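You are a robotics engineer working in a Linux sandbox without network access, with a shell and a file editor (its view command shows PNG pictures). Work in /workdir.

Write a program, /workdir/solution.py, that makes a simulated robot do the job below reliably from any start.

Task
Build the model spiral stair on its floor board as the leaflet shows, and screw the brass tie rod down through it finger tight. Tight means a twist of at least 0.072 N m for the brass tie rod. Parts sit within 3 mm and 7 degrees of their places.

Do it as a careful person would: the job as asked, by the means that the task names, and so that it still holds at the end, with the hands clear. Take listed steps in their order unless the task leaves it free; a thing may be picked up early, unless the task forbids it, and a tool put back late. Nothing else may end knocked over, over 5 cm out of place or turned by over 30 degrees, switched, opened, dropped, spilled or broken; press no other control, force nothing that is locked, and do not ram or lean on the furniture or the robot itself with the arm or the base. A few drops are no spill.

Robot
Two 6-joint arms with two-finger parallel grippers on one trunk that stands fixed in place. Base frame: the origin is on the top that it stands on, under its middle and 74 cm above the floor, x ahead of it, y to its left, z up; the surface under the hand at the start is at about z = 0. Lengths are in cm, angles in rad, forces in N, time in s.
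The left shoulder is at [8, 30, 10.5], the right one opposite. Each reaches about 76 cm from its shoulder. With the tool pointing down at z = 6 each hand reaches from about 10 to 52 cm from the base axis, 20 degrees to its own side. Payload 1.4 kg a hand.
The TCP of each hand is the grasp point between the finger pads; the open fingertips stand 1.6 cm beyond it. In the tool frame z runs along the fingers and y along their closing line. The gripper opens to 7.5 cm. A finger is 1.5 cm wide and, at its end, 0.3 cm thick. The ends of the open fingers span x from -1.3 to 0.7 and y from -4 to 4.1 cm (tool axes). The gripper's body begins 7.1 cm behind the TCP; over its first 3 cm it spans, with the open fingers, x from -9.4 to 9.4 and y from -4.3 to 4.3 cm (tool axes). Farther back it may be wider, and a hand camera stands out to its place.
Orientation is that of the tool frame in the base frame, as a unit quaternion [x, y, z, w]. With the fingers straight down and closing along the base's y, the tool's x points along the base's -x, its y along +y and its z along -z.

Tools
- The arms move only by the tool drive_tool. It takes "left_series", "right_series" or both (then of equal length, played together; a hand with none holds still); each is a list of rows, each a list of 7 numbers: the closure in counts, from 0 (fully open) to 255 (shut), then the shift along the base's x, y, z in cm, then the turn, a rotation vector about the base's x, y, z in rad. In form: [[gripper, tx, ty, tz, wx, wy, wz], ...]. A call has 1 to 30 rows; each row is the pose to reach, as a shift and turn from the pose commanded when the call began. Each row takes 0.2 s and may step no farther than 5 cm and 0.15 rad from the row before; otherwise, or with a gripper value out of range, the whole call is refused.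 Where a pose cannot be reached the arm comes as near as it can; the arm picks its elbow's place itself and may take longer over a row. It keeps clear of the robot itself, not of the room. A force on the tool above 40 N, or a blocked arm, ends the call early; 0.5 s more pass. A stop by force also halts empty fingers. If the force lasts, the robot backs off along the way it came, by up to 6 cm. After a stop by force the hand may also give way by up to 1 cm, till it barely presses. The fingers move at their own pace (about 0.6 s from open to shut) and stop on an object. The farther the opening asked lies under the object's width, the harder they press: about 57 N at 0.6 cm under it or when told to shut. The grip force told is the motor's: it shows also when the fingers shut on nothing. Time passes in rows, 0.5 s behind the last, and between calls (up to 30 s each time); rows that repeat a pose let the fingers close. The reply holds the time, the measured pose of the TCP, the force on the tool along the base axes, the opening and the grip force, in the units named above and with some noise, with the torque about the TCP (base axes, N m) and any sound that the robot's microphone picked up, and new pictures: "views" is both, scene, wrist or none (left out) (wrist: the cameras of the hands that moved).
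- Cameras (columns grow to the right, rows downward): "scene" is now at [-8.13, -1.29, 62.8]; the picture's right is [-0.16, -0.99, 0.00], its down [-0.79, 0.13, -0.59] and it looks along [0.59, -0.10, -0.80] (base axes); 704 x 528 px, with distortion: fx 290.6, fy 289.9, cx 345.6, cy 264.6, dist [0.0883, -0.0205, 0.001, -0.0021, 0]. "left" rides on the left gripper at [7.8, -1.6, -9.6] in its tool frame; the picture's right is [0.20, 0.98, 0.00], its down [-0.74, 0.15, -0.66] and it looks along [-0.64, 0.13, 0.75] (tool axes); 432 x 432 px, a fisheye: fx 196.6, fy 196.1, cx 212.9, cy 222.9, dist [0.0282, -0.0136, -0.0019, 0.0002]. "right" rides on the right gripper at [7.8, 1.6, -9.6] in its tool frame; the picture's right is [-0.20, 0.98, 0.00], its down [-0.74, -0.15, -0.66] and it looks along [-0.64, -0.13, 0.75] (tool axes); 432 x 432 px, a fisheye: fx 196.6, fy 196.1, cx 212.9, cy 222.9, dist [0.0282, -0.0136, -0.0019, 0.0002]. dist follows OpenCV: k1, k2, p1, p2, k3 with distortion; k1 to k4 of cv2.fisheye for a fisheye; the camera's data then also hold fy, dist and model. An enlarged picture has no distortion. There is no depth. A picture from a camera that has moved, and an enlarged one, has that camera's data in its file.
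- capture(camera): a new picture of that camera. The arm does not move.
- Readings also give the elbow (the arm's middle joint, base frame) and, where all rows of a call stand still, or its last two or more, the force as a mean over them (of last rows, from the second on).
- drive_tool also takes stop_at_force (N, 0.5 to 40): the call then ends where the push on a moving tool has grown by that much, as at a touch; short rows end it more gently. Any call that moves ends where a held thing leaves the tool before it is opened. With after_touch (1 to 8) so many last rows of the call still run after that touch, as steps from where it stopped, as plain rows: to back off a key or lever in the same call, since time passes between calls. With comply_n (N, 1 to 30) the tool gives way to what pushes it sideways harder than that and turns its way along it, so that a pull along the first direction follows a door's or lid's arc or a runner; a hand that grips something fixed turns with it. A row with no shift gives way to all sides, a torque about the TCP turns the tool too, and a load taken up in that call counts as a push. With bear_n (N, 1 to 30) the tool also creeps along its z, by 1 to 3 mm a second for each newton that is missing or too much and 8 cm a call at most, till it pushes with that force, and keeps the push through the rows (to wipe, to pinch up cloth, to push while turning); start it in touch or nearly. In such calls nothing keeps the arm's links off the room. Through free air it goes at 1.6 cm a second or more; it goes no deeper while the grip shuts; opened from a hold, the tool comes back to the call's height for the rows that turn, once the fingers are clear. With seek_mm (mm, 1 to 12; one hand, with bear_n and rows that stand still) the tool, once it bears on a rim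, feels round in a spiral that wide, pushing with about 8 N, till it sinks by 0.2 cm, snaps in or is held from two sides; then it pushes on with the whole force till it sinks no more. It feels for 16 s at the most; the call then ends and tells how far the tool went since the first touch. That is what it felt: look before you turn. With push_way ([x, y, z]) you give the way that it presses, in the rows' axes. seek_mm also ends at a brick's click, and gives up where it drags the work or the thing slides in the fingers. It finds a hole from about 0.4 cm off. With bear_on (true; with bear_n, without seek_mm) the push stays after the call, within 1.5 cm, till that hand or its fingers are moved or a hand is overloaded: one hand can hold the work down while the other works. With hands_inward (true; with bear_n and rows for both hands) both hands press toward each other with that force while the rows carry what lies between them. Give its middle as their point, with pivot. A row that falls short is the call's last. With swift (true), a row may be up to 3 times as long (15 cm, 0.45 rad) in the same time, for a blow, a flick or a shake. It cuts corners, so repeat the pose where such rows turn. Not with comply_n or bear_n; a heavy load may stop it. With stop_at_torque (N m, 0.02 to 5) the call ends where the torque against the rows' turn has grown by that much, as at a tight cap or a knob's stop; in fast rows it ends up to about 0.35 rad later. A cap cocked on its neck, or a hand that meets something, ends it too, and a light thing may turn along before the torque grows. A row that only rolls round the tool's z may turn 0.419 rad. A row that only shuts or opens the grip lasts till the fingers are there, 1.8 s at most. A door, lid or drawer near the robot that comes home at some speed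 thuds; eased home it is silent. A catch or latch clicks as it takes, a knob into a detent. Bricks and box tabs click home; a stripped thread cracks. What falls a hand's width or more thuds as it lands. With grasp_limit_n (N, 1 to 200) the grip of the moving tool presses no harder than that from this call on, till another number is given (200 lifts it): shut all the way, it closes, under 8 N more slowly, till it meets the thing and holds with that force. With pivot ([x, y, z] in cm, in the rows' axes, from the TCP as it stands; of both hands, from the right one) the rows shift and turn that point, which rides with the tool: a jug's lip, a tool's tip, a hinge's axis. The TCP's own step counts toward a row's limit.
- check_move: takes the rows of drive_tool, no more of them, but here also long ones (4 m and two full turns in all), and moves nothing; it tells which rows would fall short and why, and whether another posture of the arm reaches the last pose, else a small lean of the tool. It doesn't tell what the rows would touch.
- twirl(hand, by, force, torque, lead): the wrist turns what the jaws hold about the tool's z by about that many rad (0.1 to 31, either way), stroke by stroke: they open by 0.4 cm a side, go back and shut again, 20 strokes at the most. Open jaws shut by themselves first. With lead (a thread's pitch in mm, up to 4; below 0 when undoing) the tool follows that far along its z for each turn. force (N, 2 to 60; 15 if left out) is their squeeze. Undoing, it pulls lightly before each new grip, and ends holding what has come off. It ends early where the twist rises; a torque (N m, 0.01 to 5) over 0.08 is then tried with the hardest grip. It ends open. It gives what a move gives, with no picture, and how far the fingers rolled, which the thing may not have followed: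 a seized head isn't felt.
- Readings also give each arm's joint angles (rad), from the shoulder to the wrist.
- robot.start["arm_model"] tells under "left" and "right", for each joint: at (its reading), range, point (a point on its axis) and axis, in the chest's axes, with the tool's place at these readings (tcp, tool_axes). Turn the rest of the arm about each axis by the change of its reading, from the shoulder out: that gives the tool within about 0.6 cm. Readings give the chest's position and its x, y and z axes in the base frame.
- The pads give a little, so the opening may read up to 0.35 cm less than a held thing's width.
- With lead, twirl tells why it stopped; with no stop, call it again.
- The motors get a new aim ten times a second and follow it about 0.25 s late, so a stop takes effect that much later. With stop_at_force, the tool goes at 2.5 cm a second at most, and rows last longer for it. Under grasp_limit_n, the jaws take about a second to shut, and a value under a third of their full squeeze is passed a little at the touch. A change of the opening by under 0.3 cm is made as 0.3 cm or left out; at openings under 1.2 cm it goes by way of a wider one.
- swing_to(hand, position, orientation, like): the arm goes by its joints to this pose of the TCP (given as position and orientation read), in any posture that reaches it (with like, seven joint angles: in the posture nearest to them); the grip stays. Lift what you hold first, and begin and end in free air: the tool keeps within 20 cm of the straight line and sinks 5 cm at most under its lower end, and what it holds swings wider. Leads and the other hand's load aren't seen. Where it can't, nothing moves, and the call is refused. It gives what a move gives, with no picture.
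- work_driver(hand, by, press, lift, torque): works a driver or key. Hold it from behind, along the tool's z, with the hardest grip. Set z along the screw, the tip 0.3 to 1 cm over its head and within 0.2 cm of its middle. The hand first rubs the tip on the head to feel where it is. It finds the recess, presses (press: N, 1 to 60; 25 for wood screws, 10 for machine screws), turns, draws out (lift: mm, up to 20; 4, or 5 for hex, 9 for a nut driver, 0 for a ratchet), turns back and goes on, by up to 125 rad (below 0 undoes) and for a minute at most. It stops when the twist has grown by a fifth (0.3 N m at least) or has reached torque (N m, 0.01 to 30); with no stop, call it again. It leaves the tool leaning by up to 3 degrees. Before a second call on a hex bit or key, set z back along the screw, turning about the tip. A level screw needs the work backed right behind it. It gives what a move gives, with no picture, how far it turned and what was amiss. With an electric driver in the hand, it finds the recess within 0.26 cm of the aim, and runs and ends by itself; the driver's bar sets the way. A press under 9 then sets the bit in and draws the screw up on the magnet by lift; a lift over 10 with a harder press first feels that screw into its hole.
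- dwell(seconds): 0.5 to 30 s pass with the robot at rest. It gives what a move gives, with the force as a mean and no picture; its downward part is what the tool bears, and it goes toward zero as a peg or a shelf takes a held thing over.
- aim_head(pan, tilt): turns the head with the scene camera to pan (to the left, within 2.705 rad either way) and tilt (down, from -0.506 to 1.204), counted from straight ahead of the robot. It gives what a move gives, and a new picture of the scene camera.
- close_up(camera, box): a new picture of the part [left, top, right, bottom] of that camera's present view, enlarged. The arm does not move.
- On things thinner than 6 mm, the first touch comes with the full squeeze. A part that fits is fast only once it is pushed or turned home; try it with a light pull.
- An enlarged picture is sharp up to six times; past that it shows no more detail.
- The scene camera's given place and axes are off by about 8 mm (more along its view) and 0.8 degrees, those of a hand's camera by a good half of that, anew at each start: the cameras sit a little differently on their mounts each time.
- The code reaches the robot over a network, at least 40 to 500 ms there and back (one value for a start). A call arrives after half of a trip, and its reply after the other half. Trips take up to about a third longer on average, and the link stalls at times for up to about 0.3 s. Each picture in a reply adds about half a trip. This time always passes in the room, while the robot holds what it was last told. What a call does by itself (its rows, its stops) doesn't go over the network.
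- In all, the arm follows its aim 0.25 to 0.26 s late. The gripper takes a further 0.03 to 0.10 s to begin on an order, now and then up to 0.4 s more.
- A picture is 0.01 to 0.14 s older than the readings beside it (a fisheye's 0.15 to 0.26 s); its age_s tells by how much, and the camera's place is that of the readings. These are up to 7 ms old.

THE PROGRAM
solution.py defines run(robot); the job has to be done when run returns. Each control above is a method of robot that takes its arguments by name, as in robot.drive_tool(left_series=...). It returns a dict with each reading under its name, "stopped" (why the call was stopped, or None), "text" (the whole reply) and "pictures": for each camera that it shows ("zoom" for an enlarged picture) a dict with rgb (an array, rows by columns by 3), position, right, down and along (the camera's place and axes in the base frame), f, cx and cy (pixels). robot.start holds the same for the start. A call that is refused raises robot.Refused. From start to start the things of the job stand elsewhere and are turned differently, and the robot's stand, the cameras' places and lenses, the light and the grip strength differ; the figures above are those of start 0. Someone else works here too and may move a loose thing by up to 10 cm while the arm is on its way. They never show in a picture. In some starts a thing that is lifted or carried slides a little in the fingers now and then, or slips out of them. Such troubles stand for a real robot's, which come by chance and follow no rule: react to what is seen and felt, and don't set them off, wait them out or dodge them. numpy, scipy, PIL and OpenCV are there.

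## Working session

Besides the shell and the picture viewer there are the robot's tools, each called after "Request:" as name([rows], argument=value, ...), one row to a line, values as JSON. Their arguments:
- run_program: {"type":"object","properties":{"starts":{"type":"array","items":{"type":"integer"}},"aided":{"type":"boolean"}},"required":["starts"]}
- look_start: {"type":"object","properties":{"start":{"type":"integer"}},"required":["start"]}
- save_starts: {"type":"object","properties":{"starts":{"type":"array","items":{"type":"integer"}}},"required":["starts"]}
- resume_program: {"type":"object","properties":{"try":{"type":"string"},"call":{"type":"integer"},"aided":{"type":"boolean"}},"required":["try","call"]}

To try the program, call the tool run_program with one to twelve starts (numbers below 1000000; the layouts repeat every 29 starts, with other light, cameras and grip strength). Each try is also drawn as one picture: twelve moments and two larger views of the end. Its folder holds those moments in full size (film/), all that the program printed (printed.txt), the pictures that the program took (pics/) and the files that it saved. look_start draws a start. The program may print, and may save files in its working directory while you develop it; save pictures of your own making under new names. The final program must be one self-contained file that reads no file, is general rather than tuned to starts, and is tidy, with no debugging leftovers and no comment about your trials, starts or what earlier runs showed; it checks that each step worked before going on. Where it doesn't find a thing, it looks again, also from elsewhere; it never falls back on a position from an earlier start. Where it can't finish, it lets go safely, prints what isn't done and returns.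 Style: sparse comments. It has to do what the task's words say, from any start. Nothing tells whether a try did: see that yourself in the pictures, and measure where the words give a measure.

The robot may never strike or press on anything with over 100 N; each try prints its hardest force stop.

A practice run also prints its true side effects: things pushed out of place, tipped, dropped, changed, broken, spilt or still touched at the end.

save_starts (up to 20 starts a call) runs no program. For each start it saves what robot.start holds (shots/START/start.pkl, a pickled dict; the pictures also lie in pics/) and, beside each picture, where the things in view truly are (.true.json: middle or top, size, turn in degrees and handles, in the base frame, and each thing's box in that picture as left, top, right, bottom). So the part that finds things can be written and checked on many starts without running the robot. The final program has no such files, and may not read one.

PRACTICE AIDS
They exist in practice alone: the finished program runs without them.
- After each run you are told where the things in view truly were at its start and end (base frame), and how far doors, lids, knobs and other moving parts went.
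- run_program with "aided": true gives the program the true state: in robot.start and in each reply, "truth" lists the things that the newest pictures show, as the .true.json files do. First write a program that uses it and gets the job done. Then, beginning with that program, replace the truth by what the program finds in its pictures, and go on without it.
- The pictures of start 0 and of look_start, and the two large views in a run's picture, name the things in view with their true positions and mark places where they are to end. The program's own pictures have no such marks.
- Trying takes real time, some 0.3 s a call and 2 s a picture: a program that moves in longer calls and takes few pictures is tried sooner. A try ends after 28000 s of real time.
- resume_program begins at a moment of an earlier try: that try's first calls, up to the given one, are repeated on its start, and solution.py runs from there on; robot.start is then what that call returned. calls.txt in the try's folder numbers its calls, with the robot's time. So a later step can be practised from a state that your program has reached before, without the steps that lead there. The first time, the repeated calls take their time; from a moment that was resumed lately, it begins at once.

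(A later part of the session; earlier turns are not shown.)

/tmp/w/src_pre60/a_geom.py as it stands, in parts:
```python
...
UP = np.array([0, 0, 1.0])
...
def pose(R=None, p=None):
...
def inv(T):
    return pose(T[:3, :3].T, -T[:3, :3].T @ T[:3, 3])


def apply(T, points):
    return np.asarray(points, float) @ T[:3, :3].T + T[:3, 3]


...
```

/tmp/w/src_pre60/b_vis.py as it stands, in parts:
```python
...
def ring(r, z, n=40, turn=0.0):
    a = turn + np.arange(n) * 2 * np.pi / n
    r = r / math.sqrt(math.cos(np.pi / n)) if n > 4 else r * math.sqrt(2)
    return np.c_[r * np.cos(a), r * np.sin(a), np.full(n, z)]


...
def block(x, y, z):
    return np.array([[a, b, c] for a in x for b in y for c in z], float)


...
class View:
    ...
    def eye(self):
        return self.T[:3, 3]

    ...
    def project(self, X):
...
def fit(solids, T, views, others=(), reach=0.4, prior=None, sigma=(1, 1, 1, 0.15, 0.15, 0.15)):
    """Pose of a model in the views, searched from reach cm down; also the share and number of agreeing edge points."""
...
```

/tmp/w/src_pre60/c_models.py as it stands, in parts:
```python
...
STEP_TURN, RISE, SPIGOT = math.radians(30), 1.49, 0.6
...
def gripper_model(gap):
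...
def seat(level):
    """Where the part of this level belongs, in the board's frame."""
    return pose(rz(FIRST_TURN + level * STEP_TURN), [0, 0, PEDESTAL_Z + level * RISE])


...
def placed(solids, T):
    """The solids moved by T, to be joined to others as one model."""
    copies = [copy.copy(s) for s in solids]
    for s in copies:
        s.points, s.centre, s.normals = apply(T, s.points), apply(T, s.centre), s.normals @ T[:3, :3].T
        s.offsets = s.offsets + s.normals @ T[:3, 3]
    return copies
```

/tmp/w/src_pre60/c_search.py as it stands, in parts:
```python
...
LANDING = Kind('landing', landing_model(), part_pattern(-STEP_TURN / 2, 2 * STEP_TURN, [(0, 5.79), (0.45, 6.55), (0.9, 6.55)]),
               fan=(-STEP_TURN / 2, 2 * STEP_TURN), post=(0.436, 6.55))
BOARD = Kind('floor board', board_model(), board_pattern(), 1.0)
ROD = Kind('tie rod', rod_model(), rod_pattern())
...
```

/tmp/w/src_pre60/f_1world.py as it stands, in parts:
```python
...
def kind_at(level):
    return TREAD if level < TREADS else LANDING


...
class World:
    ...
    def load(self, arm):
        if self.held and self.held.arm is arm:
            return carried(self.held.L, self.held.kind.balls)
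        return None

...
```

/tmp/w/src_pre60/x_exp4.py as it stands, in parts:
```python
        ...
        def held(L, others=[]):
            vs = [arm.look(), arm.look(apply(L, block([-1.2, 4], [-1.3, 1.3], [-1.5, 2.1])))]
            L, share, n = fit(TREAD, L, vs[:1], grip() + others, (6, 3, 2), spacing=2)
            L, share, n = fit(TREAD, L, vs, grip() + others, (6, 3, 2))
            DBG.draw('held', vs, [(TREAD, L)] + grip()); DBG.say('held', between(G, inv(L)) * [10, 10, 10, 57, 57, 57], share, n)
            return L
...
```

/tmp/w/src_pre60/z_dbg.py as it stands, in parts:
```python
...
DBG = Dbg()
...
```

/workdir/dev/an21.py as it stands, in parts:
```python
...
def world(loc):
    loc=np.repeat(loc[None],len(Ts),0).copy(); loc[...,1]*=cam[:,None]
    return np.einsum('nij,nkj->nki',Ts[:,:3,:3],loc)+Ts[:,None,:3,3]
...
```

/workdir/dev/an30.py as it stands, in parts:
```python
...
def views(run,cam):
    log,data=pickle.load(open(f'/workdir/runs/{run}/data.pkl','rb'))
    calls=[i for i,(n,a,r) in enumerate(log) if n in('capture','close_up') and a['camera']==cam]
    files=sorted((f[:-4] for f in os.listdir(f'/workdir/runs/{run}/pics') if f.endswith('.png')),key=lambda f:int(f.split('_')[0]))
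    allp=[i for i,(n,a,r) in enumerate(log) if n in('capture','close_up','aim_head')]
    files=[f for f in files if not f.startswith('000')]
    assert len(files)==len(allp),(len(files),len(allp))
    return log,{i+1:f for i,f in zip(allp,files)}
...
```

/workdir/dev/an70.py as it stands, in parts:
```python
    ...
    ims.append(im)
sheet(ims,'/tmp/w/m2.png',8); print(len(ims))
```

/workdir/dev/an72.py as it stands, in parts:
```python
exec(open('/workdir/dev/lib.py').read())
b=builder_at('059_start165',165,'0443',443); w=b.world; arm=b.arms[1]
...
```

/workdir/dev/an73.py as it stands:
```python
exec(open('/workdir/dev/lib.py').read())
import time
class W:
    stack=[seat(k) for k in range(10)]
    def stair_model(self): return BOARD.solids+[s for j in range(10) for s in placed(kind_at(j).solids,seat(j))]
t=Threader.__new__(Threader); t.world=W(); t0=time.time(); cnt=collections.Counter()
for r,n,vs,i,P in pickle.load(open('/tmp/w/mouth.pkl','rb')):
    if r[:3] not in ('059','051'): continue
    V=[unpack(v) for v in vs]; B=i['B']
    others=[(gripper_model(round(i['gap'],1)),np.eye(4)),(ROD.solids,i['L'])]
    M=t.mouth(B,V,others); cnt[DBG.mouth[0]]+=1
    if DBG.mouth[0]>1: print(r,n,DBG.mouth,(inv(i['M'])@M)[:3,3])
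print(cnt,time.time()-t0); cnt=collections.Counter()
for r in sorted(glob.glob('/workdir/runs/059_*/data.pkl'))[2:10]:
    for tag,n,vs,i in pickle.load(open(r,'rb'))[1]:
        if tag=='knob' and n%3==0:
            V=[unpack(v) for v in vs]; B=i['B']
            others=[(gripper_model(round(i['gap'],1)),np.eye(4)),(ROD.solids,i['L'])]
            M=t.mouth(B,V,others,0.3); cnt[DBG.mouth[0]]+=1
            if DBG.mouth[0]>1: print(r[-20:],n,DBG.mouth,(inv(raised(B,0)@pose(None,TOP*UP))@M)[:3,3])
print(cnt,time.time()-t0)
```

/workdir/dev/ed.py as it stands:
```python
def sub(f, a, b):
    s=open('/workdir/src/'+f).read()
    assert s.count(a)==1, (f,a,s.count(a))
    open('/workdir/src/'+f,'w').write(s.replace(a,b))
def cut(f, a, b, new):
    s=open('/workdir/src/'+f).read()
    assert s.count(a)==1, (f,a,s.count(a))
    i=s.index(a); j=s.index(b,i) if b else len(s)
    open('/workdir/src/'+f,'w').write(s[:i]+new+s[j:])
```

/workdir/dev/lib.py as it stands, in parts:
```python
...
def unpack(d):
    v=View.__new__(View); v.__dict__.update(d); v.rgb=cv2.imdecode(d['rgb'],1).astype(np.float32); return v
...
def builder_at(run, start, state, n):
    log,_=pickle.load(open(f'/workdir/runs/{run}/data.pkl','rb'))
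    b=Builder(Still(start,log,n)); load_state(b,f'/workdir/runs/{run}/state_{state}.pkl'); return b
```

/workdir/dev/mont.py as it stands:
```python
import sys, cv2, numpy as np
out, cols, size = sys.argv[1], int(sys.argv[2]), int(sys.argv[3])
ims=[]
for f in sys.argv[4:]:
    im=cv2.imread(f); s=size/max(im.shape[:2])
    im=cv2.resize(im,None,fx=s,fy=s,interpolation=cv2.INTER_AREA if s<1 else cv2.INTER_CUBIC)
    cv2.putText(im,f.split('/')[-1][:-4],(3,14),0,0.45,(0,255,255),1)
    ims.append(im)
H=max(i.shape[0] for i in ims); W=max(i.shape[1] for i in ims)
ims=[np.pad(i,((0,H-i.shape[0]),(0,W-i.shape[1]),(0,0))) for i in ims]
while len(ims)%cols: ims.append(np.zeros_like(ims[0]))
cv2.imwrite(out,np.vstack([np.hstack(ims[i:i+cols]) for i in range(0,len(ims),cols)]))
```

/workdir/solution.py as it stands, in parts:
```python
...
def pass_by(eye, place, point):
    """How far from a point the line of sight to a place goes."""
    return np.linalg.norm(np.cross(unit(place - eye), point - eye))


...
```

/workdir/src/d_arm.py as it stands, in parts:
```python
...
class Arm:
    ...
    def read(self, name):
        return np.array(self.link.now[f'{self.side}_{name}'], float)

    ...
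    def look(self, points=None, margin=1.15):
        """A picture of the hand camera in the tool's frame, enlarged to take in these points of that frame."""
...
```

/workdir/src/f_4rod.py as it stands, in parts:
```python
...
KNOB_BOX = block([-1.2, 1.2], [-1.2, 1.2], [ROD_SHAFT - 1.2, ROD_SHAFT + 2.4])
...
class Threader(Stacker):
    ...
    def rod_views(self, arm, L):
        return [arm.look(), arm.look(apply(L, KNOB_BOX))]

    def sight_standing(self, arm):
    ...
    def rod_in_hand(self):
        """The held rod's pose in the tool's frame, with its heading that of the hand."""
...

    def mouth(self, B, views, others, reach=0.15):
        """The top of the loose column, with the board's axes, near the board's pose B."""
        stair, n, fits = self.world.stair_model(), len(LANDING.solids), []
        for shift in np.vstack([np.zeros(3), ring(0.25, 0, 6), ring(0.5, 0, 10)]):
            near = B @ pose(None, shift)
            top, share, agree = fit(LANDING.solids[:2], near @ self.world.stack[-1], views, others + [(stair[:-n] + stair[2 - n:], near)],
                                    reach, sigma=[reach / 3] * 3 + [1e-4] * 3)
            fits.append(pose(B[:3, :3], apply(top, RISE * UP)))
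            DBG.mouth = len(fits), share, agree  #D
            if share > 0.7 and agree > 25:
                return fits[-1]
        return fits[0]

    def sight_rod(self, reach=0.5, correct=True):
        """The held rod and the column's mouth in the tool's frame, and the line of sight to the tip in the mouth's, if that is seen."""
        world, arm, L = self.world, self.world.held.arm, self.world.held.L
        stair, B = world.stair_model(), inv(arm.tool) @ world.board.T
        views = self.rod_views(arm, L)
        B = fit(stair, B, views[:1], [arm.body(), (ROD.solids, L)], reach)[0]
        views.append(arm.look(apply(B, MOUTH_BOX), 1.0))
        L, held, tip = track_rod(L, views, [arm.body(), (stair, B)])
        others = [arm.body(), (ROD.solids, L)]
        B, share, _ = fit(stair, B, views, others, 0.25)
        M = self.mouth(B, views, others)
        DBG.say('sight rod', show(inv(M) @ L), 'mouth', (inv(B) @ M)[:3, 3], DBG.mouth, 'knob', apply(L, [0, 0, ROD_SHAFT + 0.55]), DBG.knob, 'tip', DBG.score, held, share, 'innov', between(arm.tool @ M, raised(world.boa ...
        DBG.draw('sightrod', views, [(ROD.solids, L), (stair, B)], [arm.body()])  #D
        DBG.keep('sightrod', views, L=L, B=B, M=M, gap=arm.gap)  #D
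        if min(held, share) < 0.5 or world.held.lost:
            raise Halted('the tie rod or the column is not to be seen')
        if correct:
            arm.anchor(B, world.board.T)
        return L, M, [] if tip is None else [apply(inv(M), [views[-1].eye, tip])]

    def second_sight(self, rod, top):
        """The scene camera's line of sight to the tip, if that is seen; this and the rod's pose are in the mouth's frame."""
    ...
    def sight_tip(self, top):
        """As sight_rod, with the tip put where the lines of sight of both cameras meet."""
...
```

```bash
cd /workdir && python3 - <<'EOF'
import pickle,numpy as np
log,_=pickle.load(open('/workdir/runs/059_start170/data.pkl','rb'))
for k in list(range(476,487))+list(range(519,527)):
    name,args,r=log[k-1]
    print(k,name,r.get('t'),r.get('right_position'),r.get('right_orientation'),r.get('right_contact_force'),r.get('left_position'),r.get('left_orientation'), args.get('box',''))
EOF
ls runs/059_start170/d048[34]*; python3 dev/mont.py /tmp/w/m3.png 1 1600 runs/059_start170/d0484_sightrod.jpg runs/059_start170/d0476_sightrod.jpg
```

```text
476 close_up None None None None None None [227, 35, 258, 65]
477 close_up None None None None None None [326, 228, 444, 316]
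478 drive_tool 618.6 [22.91, -53.84, 24.88] [0.448, 0.866, -0.104, 0.196] [0.0, -1.0, 0.6] [18.48, -6.08, 36.59] [0.511, 0.75, -0.23, 0.352] 
479 drive_tool 620.0 [22.91, -53.84, 24.88] [0.448, 0.866, -0.104, 0.196] [1.3, 0.8, 0.3] [18.66, -6.57, 36.13] [0.517, 0.749, -0.225, 0.349] 
480 drive_tool 621.6 [22.91, -53.84, 24.88] [0.448, 0.866, -0.104, 0.196] [0.8, -1.2, 0.2] [18.59, -6.33, 36.51] [0.516, 0.747, -0.228, 0.352] 
481 drive_tool 623.0 [22.9, -53.84, 24.88] [0.448, 0.866, -0.104, 0.196] [0.9, -0.3, 0.0] [18.67, -6.31, 36.41] [0.516, 0.748, -0.227, 0.351] 
482 capture None None None None None None 
483 close_up None None None None None None [187, 182, 259, 254]
484 close_up None None None None None None [227, 26, 258, 57]
485 close_up None None None None None None [326, 228, 444, 316]
486 drive_tool 626.5 [22.9, -53.84, 24.89] [0.448, 0.866, -0.104, 0.196] [0.0, -0.1, 0.6] [18.68, -6.42, 35.88] [0.514, 0.752, -0.225, 0.346] 
519 drive_tool 659.5 [22.89, -53.82, 24.92] [0.448, 0.866, -0.104, 0.197] [-0.6, -0.2, 0.1] [18.75, -6.53, 35.74] [0.515, 0.751, -0.224, 0.347] 
520 drive_tool 661.1 [22.89, -53.82, 24.92] [0.448, 0.866, -0.104, 0.197] [0.0, 0.0, 0.1] [18.77, -6.54, 35.99] [0.514, 0.749, -0.227, 0.35] 
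521 drive_tool 662.5 [22.89, -53.82, 24.92] [0.448, 0.866, -0.104, 0.197] [0.1, -0.1, 0.4] [18.75, -6.54, 35.98] [0.512, 0.751, -0.227, 0.349] 
522 drive_tool 664.1 [22.89, -53.82, 24.92] [0.448, 0.866, -0.104, 0.197] [1.0, 0.9, -0.2] [18.77, -6.47, 35.86] [0.516, 0.75, -0.225, 0.348] 
523 capture None None None None None None 
524 close_up None None None None None None [187, 184, 258, 256]
525 close_up None None None None None None [227, 30, 259, 62]
526 close_up None None None None None None [326, 228, 444, 316]
runs/059_start170/d0484_sightrod.jpg
```

View /workdir/runs/059_start170/d0484_sightrod.jpg

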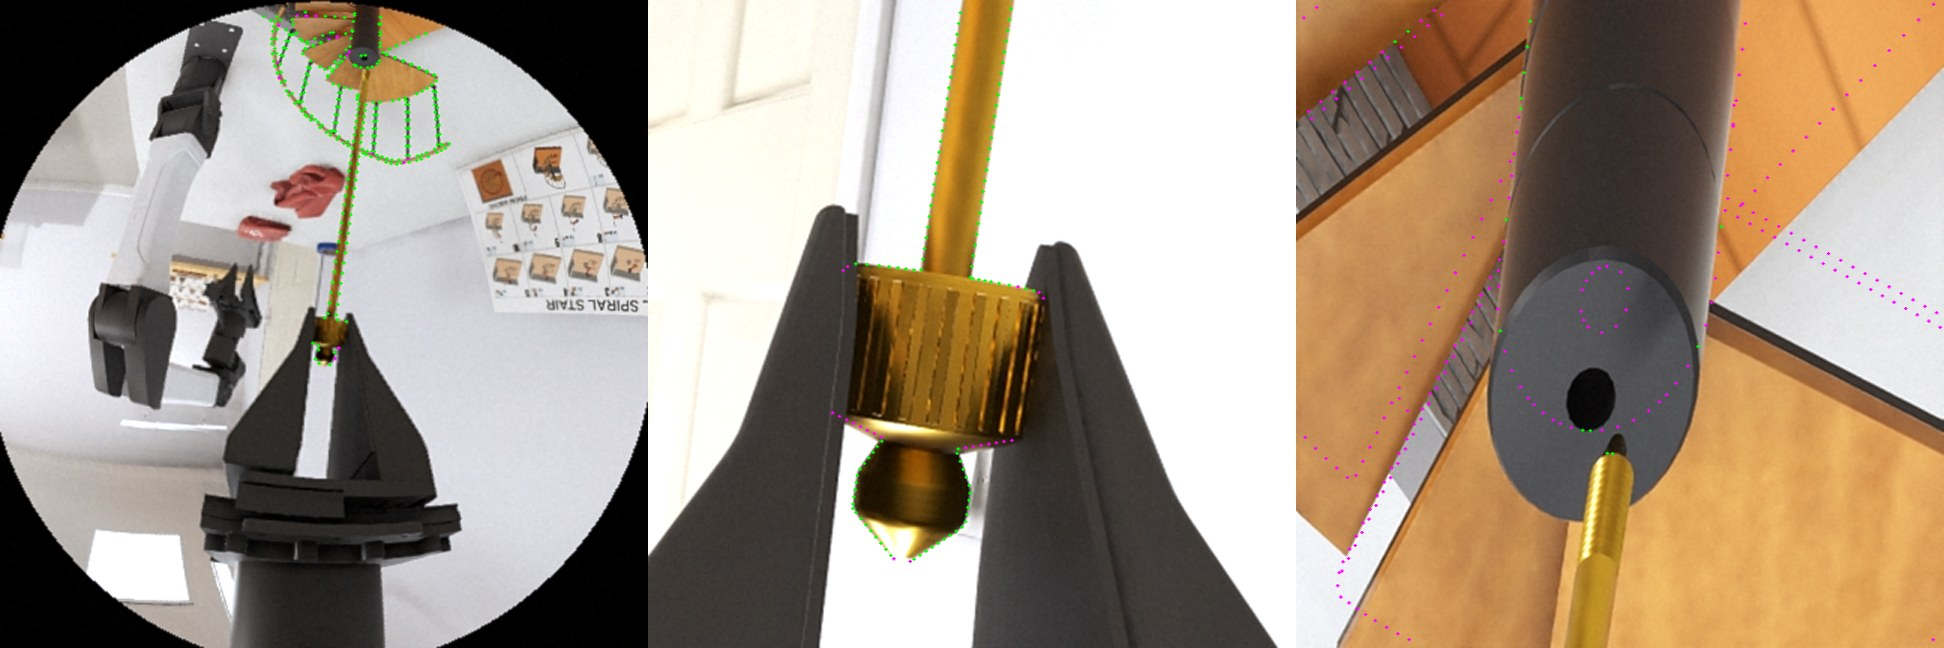

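```bash
cd /workdir && cat > /tmp/w/e3.py <<'EOF'
exec(open('/workdir/dev/ed.py').read())
f='f_4rod.py'
sub(f,"        return [arm.look(), arm.look(apply(L, KNOB_BOX))]\n","        knob = arm.look(apply(L, KNOB_BOX))\n        return [arm.look(), knob]\n")
sub(f,"        M = self.mouth(B, views, others)\n","        M = self.mouth(B, views[-1:], others)\n")
sub(f,"ring(0.25, 0, 6), ring(0.5, 0, 10)]):\n            near","ring(0.25, 0, 6), ring(0.5, 0, 12), ring(0.75, 0, 16)]):\n            near")
EOF
python3 /tmp/w/e3.py; sed -i 's/M=t.mouth(B,V,others); /M=t.mouth(B,V[-1:],others); /; s/if r\[:3\] not in (.059.,.051.): continue/pass/; s/if DBG.mouth\[0\]>1: print(r,n,DBG.mouth,(inv(i\[.M.\])@M)\[:3,3\])/d=(inv(i["M"])@M)[:3,3]; (DBG.mouth[0]>1 or np.linalg.norm(d)>0.06) and print(r,n,DBG.mouth,d)/' dev/an73.py; python3 dev/an73.py | tail -40
```

```text
041_start100 455 (35, 0.0, 0) [0. 0. 0.]
041_start100 459 (35, 0.0, 0) [0. 0. 0.]
041_start100 467 (35, 0.0, 0) [-0. -0. -0.]
041_start100 475 (35, 0.0, 0) [-0. -0. -0.]
041_start100 483 (35, 0.0, 0) [-0. -0. -0.]
041_start103 453 (35, np.float64(0.02624671916010499), 1) [0.03 0.04 0.02]
041_start104 639 (35, np.float64(0.08403361344537816), 3) [ 0.01 -0.01  0.01]
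051_start110 503 (35, np.float64(0.1025641025641026), 4) [ 0. -0.  0.]
059_start163 539 (35, np.float64(0.13297872340425534), 5) [-0.01  0.   -0.  ]
059_start163 543 (35, np.float64(0.15544041450777205), 6) [-0.01  0.   -0.  ]
059_start170 484 (35, np.float64(0.12962962962962962), 7) [-0.  0.  0.]
059_start170 525 (10, np.float64(0.7157894736842105), 34) [ 0.28  0.38 -0.02]
Counter({1: 230, 35: 11, 10: 1}) 6.817996263504028
Counter({1: 29}) 7.8179826736450195
```

```bash
cd /workdir && cat > dev/an74.py <<'EOF'
exec(open('/workdir/dev/lib.py').read())
ims=[]
for r,n,vs,i,P in pickle.load(open('/tmp/w/mouth.pkl','rb')):
    if (r[9:],n) in (('100',455),('103',453),('104',639),('110',503),('163',539),('163',543),('170',484),('170',525)):
        V=unpack(vs[-1]); im=np.clip(V.rgb[:,:,::-1]*1.15,0,255).astype(np.uint8).copy()
        for u in V.project(apply(i['M'],np.vstack([ring(0.22,0,12),ring(0.95,0,30)]))): cv2.circle(im,tuple(u.round().astype(int).tolist()),2,(255,255,0),-1)
        cv2.putText(im,'%s %d'%(r[9:],n),(2,22),0,0.8,(0,0,255),2); ims.append(cv2.resize(im,(380,380)))
cv2.imwrite('/tmp/w/m2.png',np.vstack([np.hstack(ims[:4]),np.hstack(ims[4:])]))
EOF
python3 dev/an74.py
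```

```text
(no output)
```

View /tmp/w/m2.png

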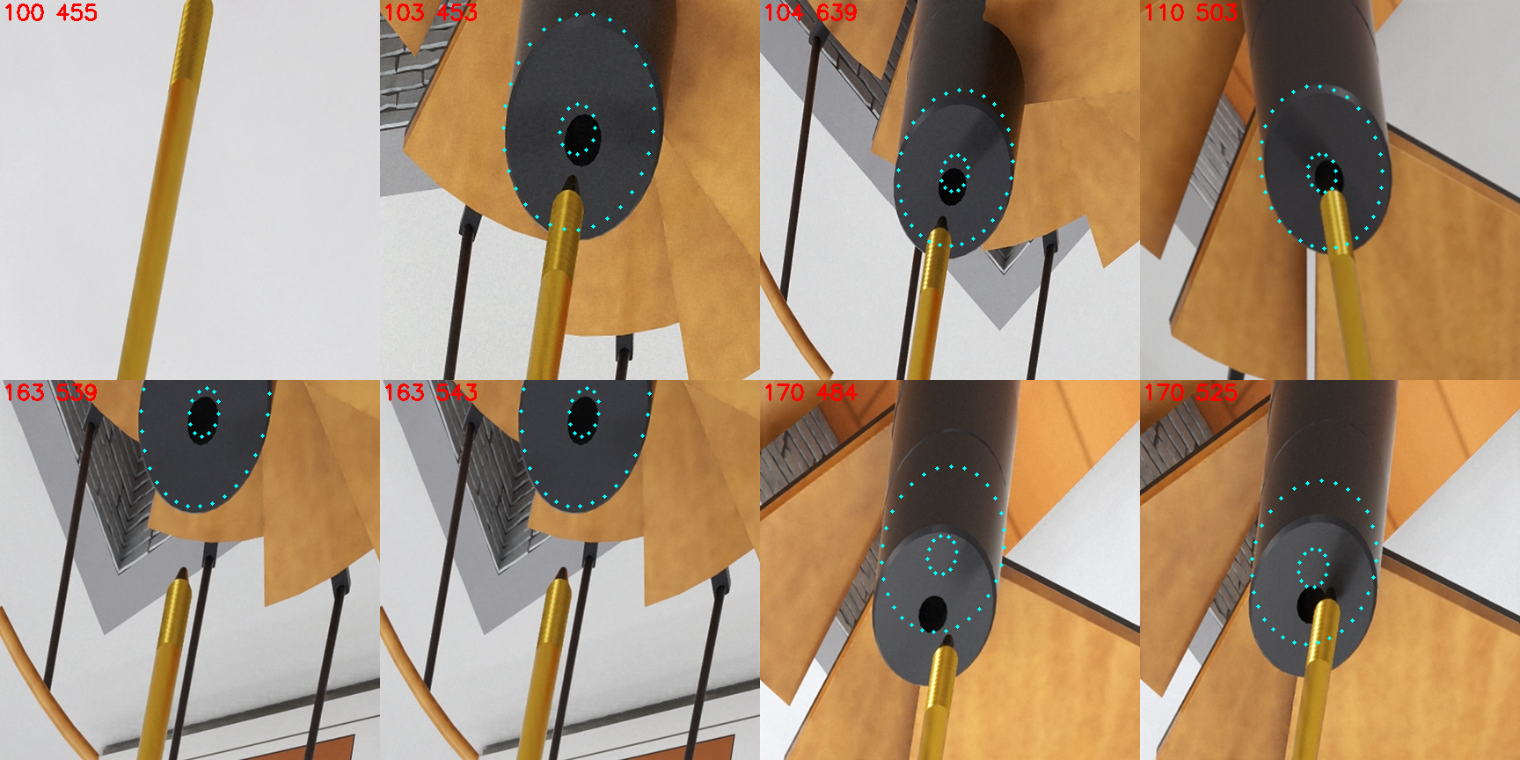

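```bash
cd /workdir && cat > /tmp/w/e4.py <<'EOF'
exec(open('/workdir/dev/ed.py').read())
f='f_4rod.py'
cut(f,"    def mouth(self, B, views, others, reach=0.15):","    def sight_rod(",'''    def mouth(self, B, views, others, reach=0.15):
        """The top of the loose column, with the board's axes, near the board's pose B; the last view may show it shifted."""
        stair, n, fits = self.world.stair_model(), len(LANDING.solids), []
        shifts = block(*[np.arange(-1.08, 1.1, 0.12)] * 2, [0])
        for shift in sorted(shifts @ views[-1].T[:3, :3].T, key=np.linalg.norm):
            near = pose(None, shift) @ B
            top, share, agree = fit(LANDING.solids[:2], near @ self.world.stack[-1], views, others + [(stair[:-n] + stair[2 - n:], near)],
                                    reach, sigma=[reach / 3] * 3 + [1e-4] * 3)
            fits.append(pose(B[:3, :3], apply(top, RISE * UP)))
            DBG.mouth = len(fits), share, agree  #D
            if share > 0.7 and agree > 25:
                return fits[-1]
        return fits[0]

''')
EOF
python3 /tmp/w/e4.py; python3 dev/an73.py | tail -40; sed -n '/^def contour/,/^def fit/p' src/b_vis.py
```

```text
041_start100 455 (361, 0.0, 0) [0. 0. 0.]
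041_start100 459 (361, 0.0, 0) [0. 0. 0.]
041_start100 467 (361, np.float64(0.0), 0) [-0. -0. -0.]
041_start100 475 (361, np.float64(0.0), 0) [-0. -0. -0.]
041_start100 483 (361, np.float64(0.0), 0) [-0. -0. -0.]
041_start103 453 (2, np.float64(0.9110169491525423), 43) [0.   0.08 0.12]
041_start104 639 (3, np.float64(0.8807339449541285), 48) [ 0.02 -0.03  0.16]
051_start110 503 (2, np.float64(0.8977035490605428), 43) [-0.07  0.09  0.06]
059_start163 539 (2, np.float64(0.9263657957244655), 39) [-0.01  0.01  0.1 ]
059_start163 543 (3, np.float64(0.9263657957244655), 39) [-0.01  0.01  0.1 ]
059_start170 484 (361, np.float64(0.019011406844106463), 1) [-0.  0.  0.]
059_start170 525 (46, np.float64(0.7414448669201521), 39) [0.01 0.07 0.5 ]
Counter({1: 230, 361: 6, 2: 3, 3: 2, 46: 1}) 13.617090702056885
Counter({1: 29}) 14.688706398010254
def contour(solids, T, view, others, spacing):
    """Points on the model's edges that should show, with the colour step expected across each."""
    eye = T[:3, :3].T @ (view.eye - T[:3, 3])
    ends, info = [], []
    for k, s in enumerate(solids):
        if s.outline:
            front = s.normals @ eye > s.offsets
            a, b = front[s.edges[:, 2]], front[s.edges[:, 3]]
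            e = np.flatnonzero((a != b) | (a & b & s.sharp))
            ends.append(s.points[s.edges[e, :2]])
            info.append(np.c_[np.full(len(e), k), s.edges[e], (a & b)[e]])
    ends, info = np.vstack(ends), np.vstack(info)
    world = ends @ T[:3, :3].T + T[:3, 3]
    span = np.linalg.norm(unit(world[:, 0] - view.eye) - unit(world[:, 1] - view.eye), axis=1) * view.f[0]
    count = np.diff(np.floor(np.r_[0, np.cumsum(span)] / spacing)).astype(int)
    e = np.repeat(np.arange(len(ends)), count)
    share = ((np.arange(len(e)) - np.repeat(np.cumsum(count) - count, count) + 0.5) / count[e])[:, None]
    X = world[e, 0] * (1 - share) + world[e, 1] * share
    keep = view.inside(view.project(X))
    e, share, X = e[keep], share[keep], X[keep]
    if len(e) == 0:
        return None
    along = unit(world[e, 1] - world[e, 0])
    ray, far = unit(X - view.eye), np.linalg.norm(X - view.eye, axis=1)
    side = unit(np.cross(along, ray) + 1e-12)
    uv = view.project(X)
    tangent = unit(view.project(X + 0.01 * along) - uv + 1e-12)
    normal = np.c_[-tangent[:, 1], tangent[:, 0]]
    gain = ((view.project(X + 0.01 * side) - uv) * normal).sum(1) * 100
    normal *= np.where(gain < 0, -1, 1)[:, None]
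    crease = info[e, 5] == 1
    off = side * np.where(crease, 2.5 / (np.abs(gain) + 1e-6), np.minimum(1.5 / (np.abs(gain) + 1e-6), 0.12))[:, None]
    depth, material, ident = (a.reshape(3, -1) for a in cast(
        [(solids, T)] + list(others), view.eye, np.vstack([ray, unit(X - off - view.eye), unit(X + off - view.eye)])))
    faces = np.sort(info[e, :1] * 1000 + info[e, 3:5], axis=1)
    step = COLOURS[material[2]] - COLOURS[material[1]]
    step[(material[1:] == SHINY).any(0)] = np.nan
    own = (ident[1:] >= 0) & (ident[1:] < 1000000)
    keep = (depth[0] > far - 0.04) & ~(np.linalg.norm(step, axis=1) < 48) & own.any(0)
    keep &= (own | (depth[1:] > far - 0.15)).all(0)
    keep &= ~crease | (np.sort(ident[1:].T, axis=1) == faces).all(1)
    if not keep.any():
        return None
    return dict(local=((X - T[:3, 3]) @ T[:3, :3])[keep], normal=normal[keep], step=step[keep],
                solid=info[e, 0][keep], ends=info[e, 1:3][keep], share=share[keep], material=material[1:, keep].T)


def find_edges(view, uv, normal, step, reach):
    """Offsets along the normals to the best matching colour steps, and their strengths."""
    stride = max(1.0, reach / 14)
    n = int(np.ceil(reach / stride)) + 2
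    s = np.arange(-n, n + 1) * stride
    tangent = np.c_[normal[:, 1], -normal[:, 0]]
    line = uv[:, None] + s[:, None] * normal[:, None]
    image = view.rgb if stride < 1.5 else cv2.GaussianBlur(view.rgb, (0, 0), 0.45 * stride)
    profile = sum(view.sample(line + t * stride * tangent[:, None], image) for t in (-1.2, 0, 1.2)) / 3
    grad = profile[:, 2:] - profile[:, :-2]
    size = np.linalg.norm(grad, axis=2) + 1e-6
    score = np.where(np.isnan(step[:, :1]), 0.6 * size, (grad * unit(step)[:, None]).sum(2))
    score = np.where(view.inside(line[:, 1:-1], 1), np.maximum(score, 0) ** 2 / size, 0)
    mid = score[:, 1:-1]
    peak = (mid >= score[:, :-2]) & (mid > score[:, 2:])
    i = (np.minimum(mid, 60) ** 0.7 * mid ** 0.3 * peak * np.exp(-0.7 * (s[2:-2] / reach) ** 2)).argmax(1) + 1
    rows = np.arange(len(uv))
    a, b, c = score[rows, i - 1], score[rows, i], score[rows, i + 1]
    offset = s[i + 1] + stride * np.clip(0.5 * (a - c) / np.minimum(a - 2 * b + c, -1e-6), -0.5, 0.5)
    return offset, np.where(peak[rows, i - 1], b, 0)


def fit(solids, T, views, others=(), reach=0.4, prior=None, sigma=(1, 1, 1, 0.15, 0.15, 0.15)):
```

```bash
cd /workdir && cat > dev/an75.py <<'EOF'
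exec(open('/workdir/dev/lib.py').read())
stair=BOARD.solids+[s for j in range(10) for s in placed(kind_at(j).solids,seat(j))]; k=len(LANDING.solids)
for r,n,vs,i,P in pickle.load(open('/tmp/w/mouth.pkl','rb')):
    if (r[9:],n) in (('170',484),('170',525)):
        V=unpack(vs[-1]); B=i['B']; others=[(gripper_model(round(i['gap'],1)),np.eye(4)),(ROD.solids,i['L'])]
        res=[]
        for sh in block(*[np.arange(-1.2,1.3,0.12)]*2,[0]):
            near=pose(None,V.T[:3,:3]@sh)@B
            top,share,agree=fit(LANDING.solids[:2],near@seat(9),[V],others+[(stair[:-k]+stair[2-k:],near)],0.15,sigma=[.05]*3+[1e-4]*3)
            res.append((share,agree,*sh,*(V.T[:3,:3].T@(top@inv(seat(9))@inv(B))[:3,3])))
        print(np.array(sorted(res,reverse=True)[:5]))
EOF
python3 dev/an75.py
```

```text
[[ 0.6  33.   -0.12  0.84  0.   -0.12  0.86  0.04]
 [ 0.51 29.   -0.12  0.96  0.   -0.12  0.93 -0.02]
 [ 0.38 19.   -0.    0.96  0.   -0.06  0.95 -0.  ]
 [ 0.3  16.   -0.12  0.48  0.   -0.12  0.48 -0.  ]
 [ 0.29 15.   -0.   -0.6   0.    0.01 -0.6  -0.  ]]
[[ 0.76 40.   -0.    0.6   0.   -0.03  0.57 -0.01]
 [ 0.74 39.   -0.    0.48  0.   -0.02  0.5   0.04]
 [ 0.64 35.   -0.12  0.6   0.   -0.04  0.59 -0.02]
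 [ 0.39 20.   -0.12  0.48  0.   -0.06  0.51  0.02]
 [ 0.29 14.   -0.   -0.24  0.    0.02 -0.23 -0.  ]]
```

```bash
cd /workdir && cat > /tmp/w/e5.py <<'EOF'
exec(open('/workdir/dev/ed.py').read())
f='f_4rod.py'
sub(f,'''            fits.append(pose(B[:3, :3], apply(top, RISE * UP)))
            DBG.mouth = len(fits), share, agree  #D
            if share > 0.7 and agree > 25:
                return fits[-1]
        return fits[0]
''','''            fits.append((share if share > 0.5 and agree > 25 else 0, top))
            if fits[-1][0] > 0.7:
                break
        DBG.mouth = len(fits), round(float(max(f[0] for f in fits)), 2)  #D
        return pose(B[:3, :3], apply(max(fits, key=lambda f: f[0])[1], RISE * UP))
''')
EOF
python3 /tmp/w/e5.py; python3 dev/an73.py | tail -16; sed -n '/def rod_in_hand/,/def bed/p' src/f_4rod.py | grep -v "#D"
```

```text
041_start100 455 (361, 0.0) [0. 0. 0.]
041_start100 459 (361, 0.0) [0. 0. 0.]
041_start100 467 (361, 0.0) [-0. -0. -0.]
041_start100 475 (361, 0.0) [-0. -0. -0.]
041_start100 483 (361, 0.0) [-0. -0. -0.]
041_start103 453 (2, 0.91) [0.   0.08 0.12]
041_start104 639 (3, 0.88) [ 0.02 -0.03  0.16]
051_start110 503 (2, 0.9) [-0.07  0.09  0.06]
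059_start163 539 (2, 0.93) [-0.01  0.01  0.1 ]
059_start163 543 (3, 0.93) [-0.01  0.01  0.1 ]
059_start170 484 (361, 0.6) [0.05 0.   0.87]
059_start170 525 (46, 0.74) [0.01 0.07 0.5 ]
Counter({1: 230, 361: 6, 2: 3, 3: 2, 46: 1}) 17.938932418823242
Counter({1: 29}) 19.45251226425171
    def rod_in_hand(self):
        """The held rod's pose in the tool's frame, with its heading that of the hand."""
        hold = self.world.held
        arm = hold.arm
        views = self.rod_views(arm, hold.L) + [arm.look(apply(hold.L, block([-1, 1], [-1, 1], [-1, 1.5])))]
        L, share, tip = track_rod(hold.L, views, [arm.body()])
        if share < 0.55 or hold.lost:
            raise Halted('the tie rod is not in the fingers as it should be')
        hold.L = L @ pose(rz(math.atan2(L[2, 1], L[2, 0])))
        return hold.L

    def mouth(self, B, views, others, reach=0.15):
        """The top of the loose column, with the board's axes, near the board's pose B; the last view may show it shifted."""
        stair, n, fits = self.world.stair_model(), len(LANDING.solids), []
        shifts = block(*[np.arange(-1.08, 1.1, 0.12)] * 2, [0])
        for shift in sorted(shifts @ views[-1].T[:3, :3].T, key=np.linalg.norm):
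            near = pose(None, shift) @ B
            top, share, agree = fit(LANDING.solids[:2], near @ self.world.stack[-1], views, others + [(stair[:-n] + stair[2 - n:], near)],
                                    reach, sigma=[reach / 3] * 3 + [1e-4] * 3)
            fits.append((share if share > 0.5 and agree > 25 else 0, top))
            if fits[-1][0] > 0.7:
                break
        return pose(B[:3, :3], apply(max(fits, key=lambda f: f[0])[1], RISE * UP))

    def sight_rod(self, reach=0.5, correct=True):
        """The held rod and the column's mouth in the tool's frame, and the line of sight to the tip in the mouth's, if that is seen."""
        world, arm, L = self.world, self.world.held.arm, self.world.held.L
        stair, B = world.stair_model(), inv(arm.tool) @ world.board.T
        views = self.rod_views(arm, L)
        B = fit(stair, B, views[:1], [arm.body(), (ROD.solids, L)], reach)[0]
        views.append(arm.look(apply(B, MOUTH_BOX), 1.0))
        L, held, tip = track_rod(L, views, [arm.body(), (stair, B)])
        others = [arm.body(), (ROD.solids, L)]
        B, share, _ = fit(stair, B, views, others, 0.25)
        M = self.mouth(B, views[-1:], others)
        if min(held, share) < 0.5 or world.held.lost:
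            raise Halted('the tie rod or the column is not to be seen')
        if correct:
            arm.anchor(B, world.board.T)
        return L, M, [] if tip is None else [apply(inv(M), [views[-1].eye, tip])]

    def second_sight(self, rod, top):
        """The scene camera's line of sight to the tip, if that is seen; this and the rod's pose are in the mouth's frame."""
        seen = self.world.watch(top)
        if seen is None:
            return []
        view, top = seen
        B, hiding = top @ inv(self.world.stack[-1]), self.world.arm_bodies()[:-1]
        N = self.mouth(B, [view], hiding + [(ROD.solids, raised(B, TOP) @ rod)])
        tip = rod_tip(view, N @ rod)
        if tip is None or np.isfinite(cast(hiding, view.eye, unit(tip - view.eye)[None])[0][0]):
            return []
        return [apply(inv(N), [view.eye, tip])]

    def sight_tip(self, top):
        """As sight_rod, with the tip put where the lines of sight of both cameras meet."""
        L, M, lines = self.sight_rod()
        rod, across = inv(M) @ L, unit(np.cross(UP, apply(inv(M), self.world.held.arm.camera.eye)))
        weight = np.outer(across, across) / 0.08 ** 2 + np.diag(1 / np.square([0.5, 0.5, 0.12]))
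        pull = weight @ rod[:3, 3]
        for eye, place in lines + self.second_sight(rod, top):
            if pass_by(eye, place, rod[:3, 3]) < (1.0 if lines else 2.5):
                square = (np.eye(3) - np.outer(unit(place - eye), unit(place - eye))) / 0.04 ** 2
                weight, pull = weight + square, pull + square @ place
        tip = np.linalg.solve(weight, pull)
        return M @ pose(onto(rod[:3, 2], apply(rod, ROD_SHAFT * UP) - tip) @ rod[:3, :3], tip), M

    def enter(self, yaw, top):
        """Pecks at the column's mouth till the cameras show that the rod ends in it."""
        hold = self.world.held
        arm = hold.arm
        for attempt in range(8):
            aside = self.rng.normal(size=3) * [1, 1, 0] * 0.04 * max(attempt - 1, 0)
            for _ in range(7):
                L, M = self.sight_tip(top)
                hold.L, mouth, drift = L, (arm.tool @ M)[:3, 3] + aside, arm.dip(L)[1][:3]
                tip = (arm.tool @ L)[:3, 3] - mouth
                miss = np.linalg.norm(tip + tip[2] * drift)
                if miss < 0.1 and tip[2] < 0.7:
                    break
                if tip[2] < 0.15:
                    arm.lower(L, tip[2] - 0.5)
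                goal = pose(rz(yaw), mouth - (0.4 if miss < 0.4 else 0.9) * drift)
                arm.settle(goal, L, (0.05, 0.05, 0.13), (0.03, 0.03, 0.2), 4)
            else:
                continue
            for _ in range(3):
                left = (arm.tool @ L)[2, 3] - mouth[2] + 0.6
                if left > 0.15:
                    arm.lower(L, min(left, 0.5))
            now, M, lines = self.sight_rod(correct=False)
            depth = -(inv(M) @ now)[2, 3]
            misses = [pass_by(*line, -0.25 * UP) for line in lines + self.second_sight(inv(M) @ L, top)]
            if depth > 0.3 and max(misses, default=1) < 0.45:
                return
            arm.lower(L, -0.5 - max(depth, 0))
        raise Halted('the tie rod will not go into the column')

    def thread(self, yaws, rest):
        """Lowers the rod through the loose column, steering so that its top stays where it stood."""
        world, top, steer, stalls = self.world, rest, np.zeros(6), 0
        hold, arm = world.held, world.held.arm
        mouth, to_mouth = raised(pose(None, world.board.T[:3, 3]), TOP), pose(None, RISE * UP)
        aim = (arm.tool @ hold.L)[2, 3]
        for _ in range(25):
            L, along = hold.L, pose(None, (TOP - aim) * UP)
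            goal = nudge(mouth, steer) @ pose(rz(np.interp(aim, [ROD_REST + 4.2, TOP - 0.6], yaws[::-1])))
            arm.line(goal @ inv(L @ along), 0.6)
            arm.settle(goal, L @ along, (0.13, 0.13, 0.5), (0.02, 0.02, 0.2), 3)
            now, share = fit_knob(L, arm.look(apply(L, KNOB_BOX)), [arm.body(), (world.stair_model(), inv(arm.tool) @ world.board.T)])
            slip = apply(inv(L) @ now, ROD_SHAFT * UP) - ROD_SHAFT * UP
            if share > 0.5 and abs(slip[2]) > 0.15:
                hold.L = L @ pose(None, slip[2] * UP)
            height = (arm.tool @ hold.L)[2, 3]
            seen, lean = world.watch(top, 0.8), np.zeros(6)
            if seen:
                top = seen[1]
                lean = between(rest @ to_mouth, top @ to_mouth) * [1, 1, 0, 1, 1, 0]
            steer -= lean * ([0.7] * 3 + [0.5 * (height < TOP - 3)] * 3)
            stalls += height > aim + 0.8
            if stalls > 3 or hold.lost:
                break
            if np.linalg.norm(lean[:2]) < 0.35:
                if height < ROD_REST + 0.55:
                    return
                aim = max(ROD_REST + 0.2, min(aim, height) - (1.5 if height > TOP - 2 else 2.5))
        raise Halted('the tie rod sticks in the column')

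    def bed(self):
```

```bash
cd /workdir && sed -i 's/        L, share, tip = track_rod(hold.L, views, \[arm.body()\])/        L, share, _ = track_rod(hold.L, views, [arm.body()])/' src/f_4rod.py && cat > dev/an76.py <<'EOF'
exec(open('/workdir/dev/lib.py').read())
run='059_start161'
log,data=pickle.load(open(f'/workdir/runs/{run}/data.pkl','rb'))
S=[d for d in data if d[0]=='sightrod']; F=[d for d in data if d[0]=='far']; H=[d for d in data if d[0]=='rodheld']
b=builder_at(run,161,'over',F[0][1]); w=b.world; arm=w.held.arm
DBG.quiet=True
def feed(rec):
    V=[unpack(v) for v in rec[2]]; it=iter([V[1],V[0],V[2]]); arm.look=lambda *a,**k: next(it)
feed(H[-1]); b.rod_in_hand()
for f in F[:3]:
    s=max((d for d in S if d[1]<f[1]),key=lambda d:d[1])
    for _,_,r in log[:f[1]]: b.link.now.update({k:v for k,v in r.items() if k!='text'})
    feed(s); w.scene=lambda *a: unpack(f[2][0])
    L,M=b.sight_tip(w.board.T@w.stack[-1]); w.held.L=L
    print('->',(inv(M)@L)[:3,3])
    feed(s); now,M,lines=b.sight_rod(correct=False)
    print([pass_by(*line,-0.25*UP) for line in lines+b.second_sight(inv(M)@L,w.board.T@w.stack[-1])])
EOF
python3 dev/an76.py | cut -c1-260; cat dev/final.py; python3 dev/final.py; wc solution.py; grep -c DBG solution.py; python3 dev/undef.py solution.py
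```

```text
[0 0s] rod held [-4.05  1.11  7.55 -0.05 -2.01  0.12] 0.911 1.5 knob [-0.25 -0.01  1.17] 0.844 tip 0.593
[0 0s] sight rod [ -0.39  -0.36   1.96 -13.69  -0.03   1.09] mouth [-0.   0.  18.1] (1, 0.95) knob [-0.29 -0.07  0.99] 0.81 tip 0.662 0.893 0.848 innov [ 0.16  0.01 -0.13 -0.    0.01 -0.01] F [ 1.1 -1.6  1. ]
[0 0s]    watch [31.25 34.16 16.58 63.79  0.48  0.27] 0.807 943
[0 0s]    second sight [-0.38 -0.37  1.98] 0.661 (1, 1.0)
-> [-0.36 -0.35  1.95]
[0 0s] sight rod [ -0.39  -0.36   1.96 -13.68  -0.12   1.1 ] mouth [-0.   0.  18.1] (1, 0.95) knob [-0.28 -0.07  0.97] 0.805 tip 0.653 0.881 0.848 innov [ 0.03 -0.03 -0.07 -0.   -0.    0.01] F [ 1.1 -1.6  1. ]
[0 0s]    watch [31.25 34.16 16.58 63.79  0.48  0.27] 0.804 938
[0 0s]    second sight [-0.36 -0.35  1.95] 0.644 (1, 1.0)
[np.float64(1.170004662542622), np.float64(1.437107451891396)]
[0 0s] sight rod [  0.12   0.07   1.68 -18.26  -0.42  -0.9 ] mouth [-0.01  0.   18.1 ] (1, 0.95) knob [-0.22  0.    1.16] 0.826 tip 0.713 0.917 0.865 innov [-0.03  0.81  0.2   0.04 -0.04  0.13] F [ 0.4 -0.5 -1.9]
[0 0s]    watch [31.25 34.16 16.58 63.79  0.49  0.27] 0.804 938
[0 0s]    second sight [0.12 0.06 1.68] 0.799 (1, 1.0)
-> [0.14 0.06 1.68]
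[0 0s] sight rod [  0.12   0.07   1.68 -18.26  -0.43  -0.91] mouth [-0.01  0.   18.1 ] (1, 0.95) knob [-0.22 -0.    1.16] 0.835 tip 0.753 0.929 0.853 innov [ 0.07 -0.01 -0.11  0.   -0.   -0.  ] F [ 0.4 -0.5 -1.9]
[0 0s]    watch [31.25 34.16 16.58 63.79  0.49  0.27] 0.805 939
[0 0s]    second sight [0.15 0.06 1.68] 0.808 (1, 1.0)
[np.float64(1.2933560238200894), np.float64(1.6208560637637657)]
[0 0s] sight rod [  0.04  -0.07   1.38 -17.38   0.59  -0.13] mouth [-0.   0.  18.1] (1, 0.95) knob [-0.23  0.    1.17] 0.791 tip 0.757 0.919 0.876 innov [ 0.27  0.01 -0.49  0.01 -0.    0.  ] F [-1.  -0.8 -1.2]
[0 0s]    watch [31.25 34.16 16.58 63.79  0.49  0.27] 0.805 939
[0 0s]    second sight [ 0.03 -0.06  1.41] 0.788 (1, 1.0)
-> [ 0.03 -0.06  1.41]
[0 0s] sight rod [  0.04  -0.07   1.39 -17.38   0.56  -0.11] mouth [-0.   0.  18.1] (1, 0.92) knob [-0.23 -0.    1.16] 0.805 tip 0.752 0.919 0.871 innov [ 0.03 -0.01 -0.06 -0.01  0.01 -0.  ] F [-1.  -0.8 -1.2]
[0 0s]    watch [31.25 34.16 16.58 63.79  0.49  0.27] 0.805 939
[0 0s]    second sight [ 0.03 -0.07  1.41] 0.806 (1, 1.0)
[np.float64(1.0417519858226438), np.float64(1.303239595429669)]
import re, subprocess
names = 'a_geom b_vis c_models c_search d_arm e_plan f_1world f_2moves f_3stack f_4rod f_5screw f_6job'.split()
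text = '\n\n'.join(open(f'/workdir/src/{n}.py').read().strip('\n') + '\n' for n in names)
lines = [l for l in text.split('\n') if not l.rstrip().endswith('#D')]
out = '\n'.join(lines)
assert 'DBG' not in out and 'save_state' not in out
open('/workdir/solution.py', 'w').write(out)
subprocess.run(['python3', '-m', 'py_compile', '/workdir/solution.py'], check=True)
print(len(lines), 'lines, longest', max(map(len, lines)))
2742 lines, longest 155
  2741  17346 137774 solution.py
0
unused local middle in fit 337
unused local arc in plate 406
unused local tip in gripper_model 444
unused local middle in gripper_model 444
unused local root in gripper_model 444
unused local carrier in gripper_model 444
unused local table in evidence 501
unused local points in seen_pattern 570
unused local turns in leant 832
unused local origin in rows 872
unused local whole in follow 914
unused local at in path 926
unused local d in line 939
unused local q in lower 974
unused local step in lower 974
unused local score in pick_out 1483
unused local below in watch 1532
unused local T in rod_stands 1573
unused local hiding in find_parts 1614
unused local kinds in find_parts 1614
unused local x in wake 1729
unused local y in wake 1729
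unused local room in threading 2205
unused local L in lay_rod 2286
unused local grasps in lay_rod 2286
unused local room in lay_rod 2286
unused local L in insert_rod 2444
unused globals ['run', 'standing_grasps']
unused methods []
```

```bash
cd /workdir && cp solution.py /tmp/w/final_060.py && rm -rf /tmp/w/src_060 && cp -r src /tmp/w/src_060 && grep -n "standing_grasps" solution.py; df -h /workdir /tmp | tail -2
```

```text
1147:def standing_grasps(kind):
1214:GRASPS = {kind: standing_grasps(kind) for kind in (TREAD, LANDING)}
/dev/vda        252G   14G   68G  18% /
/dev/vda        252G   14G   68G  18% /
```

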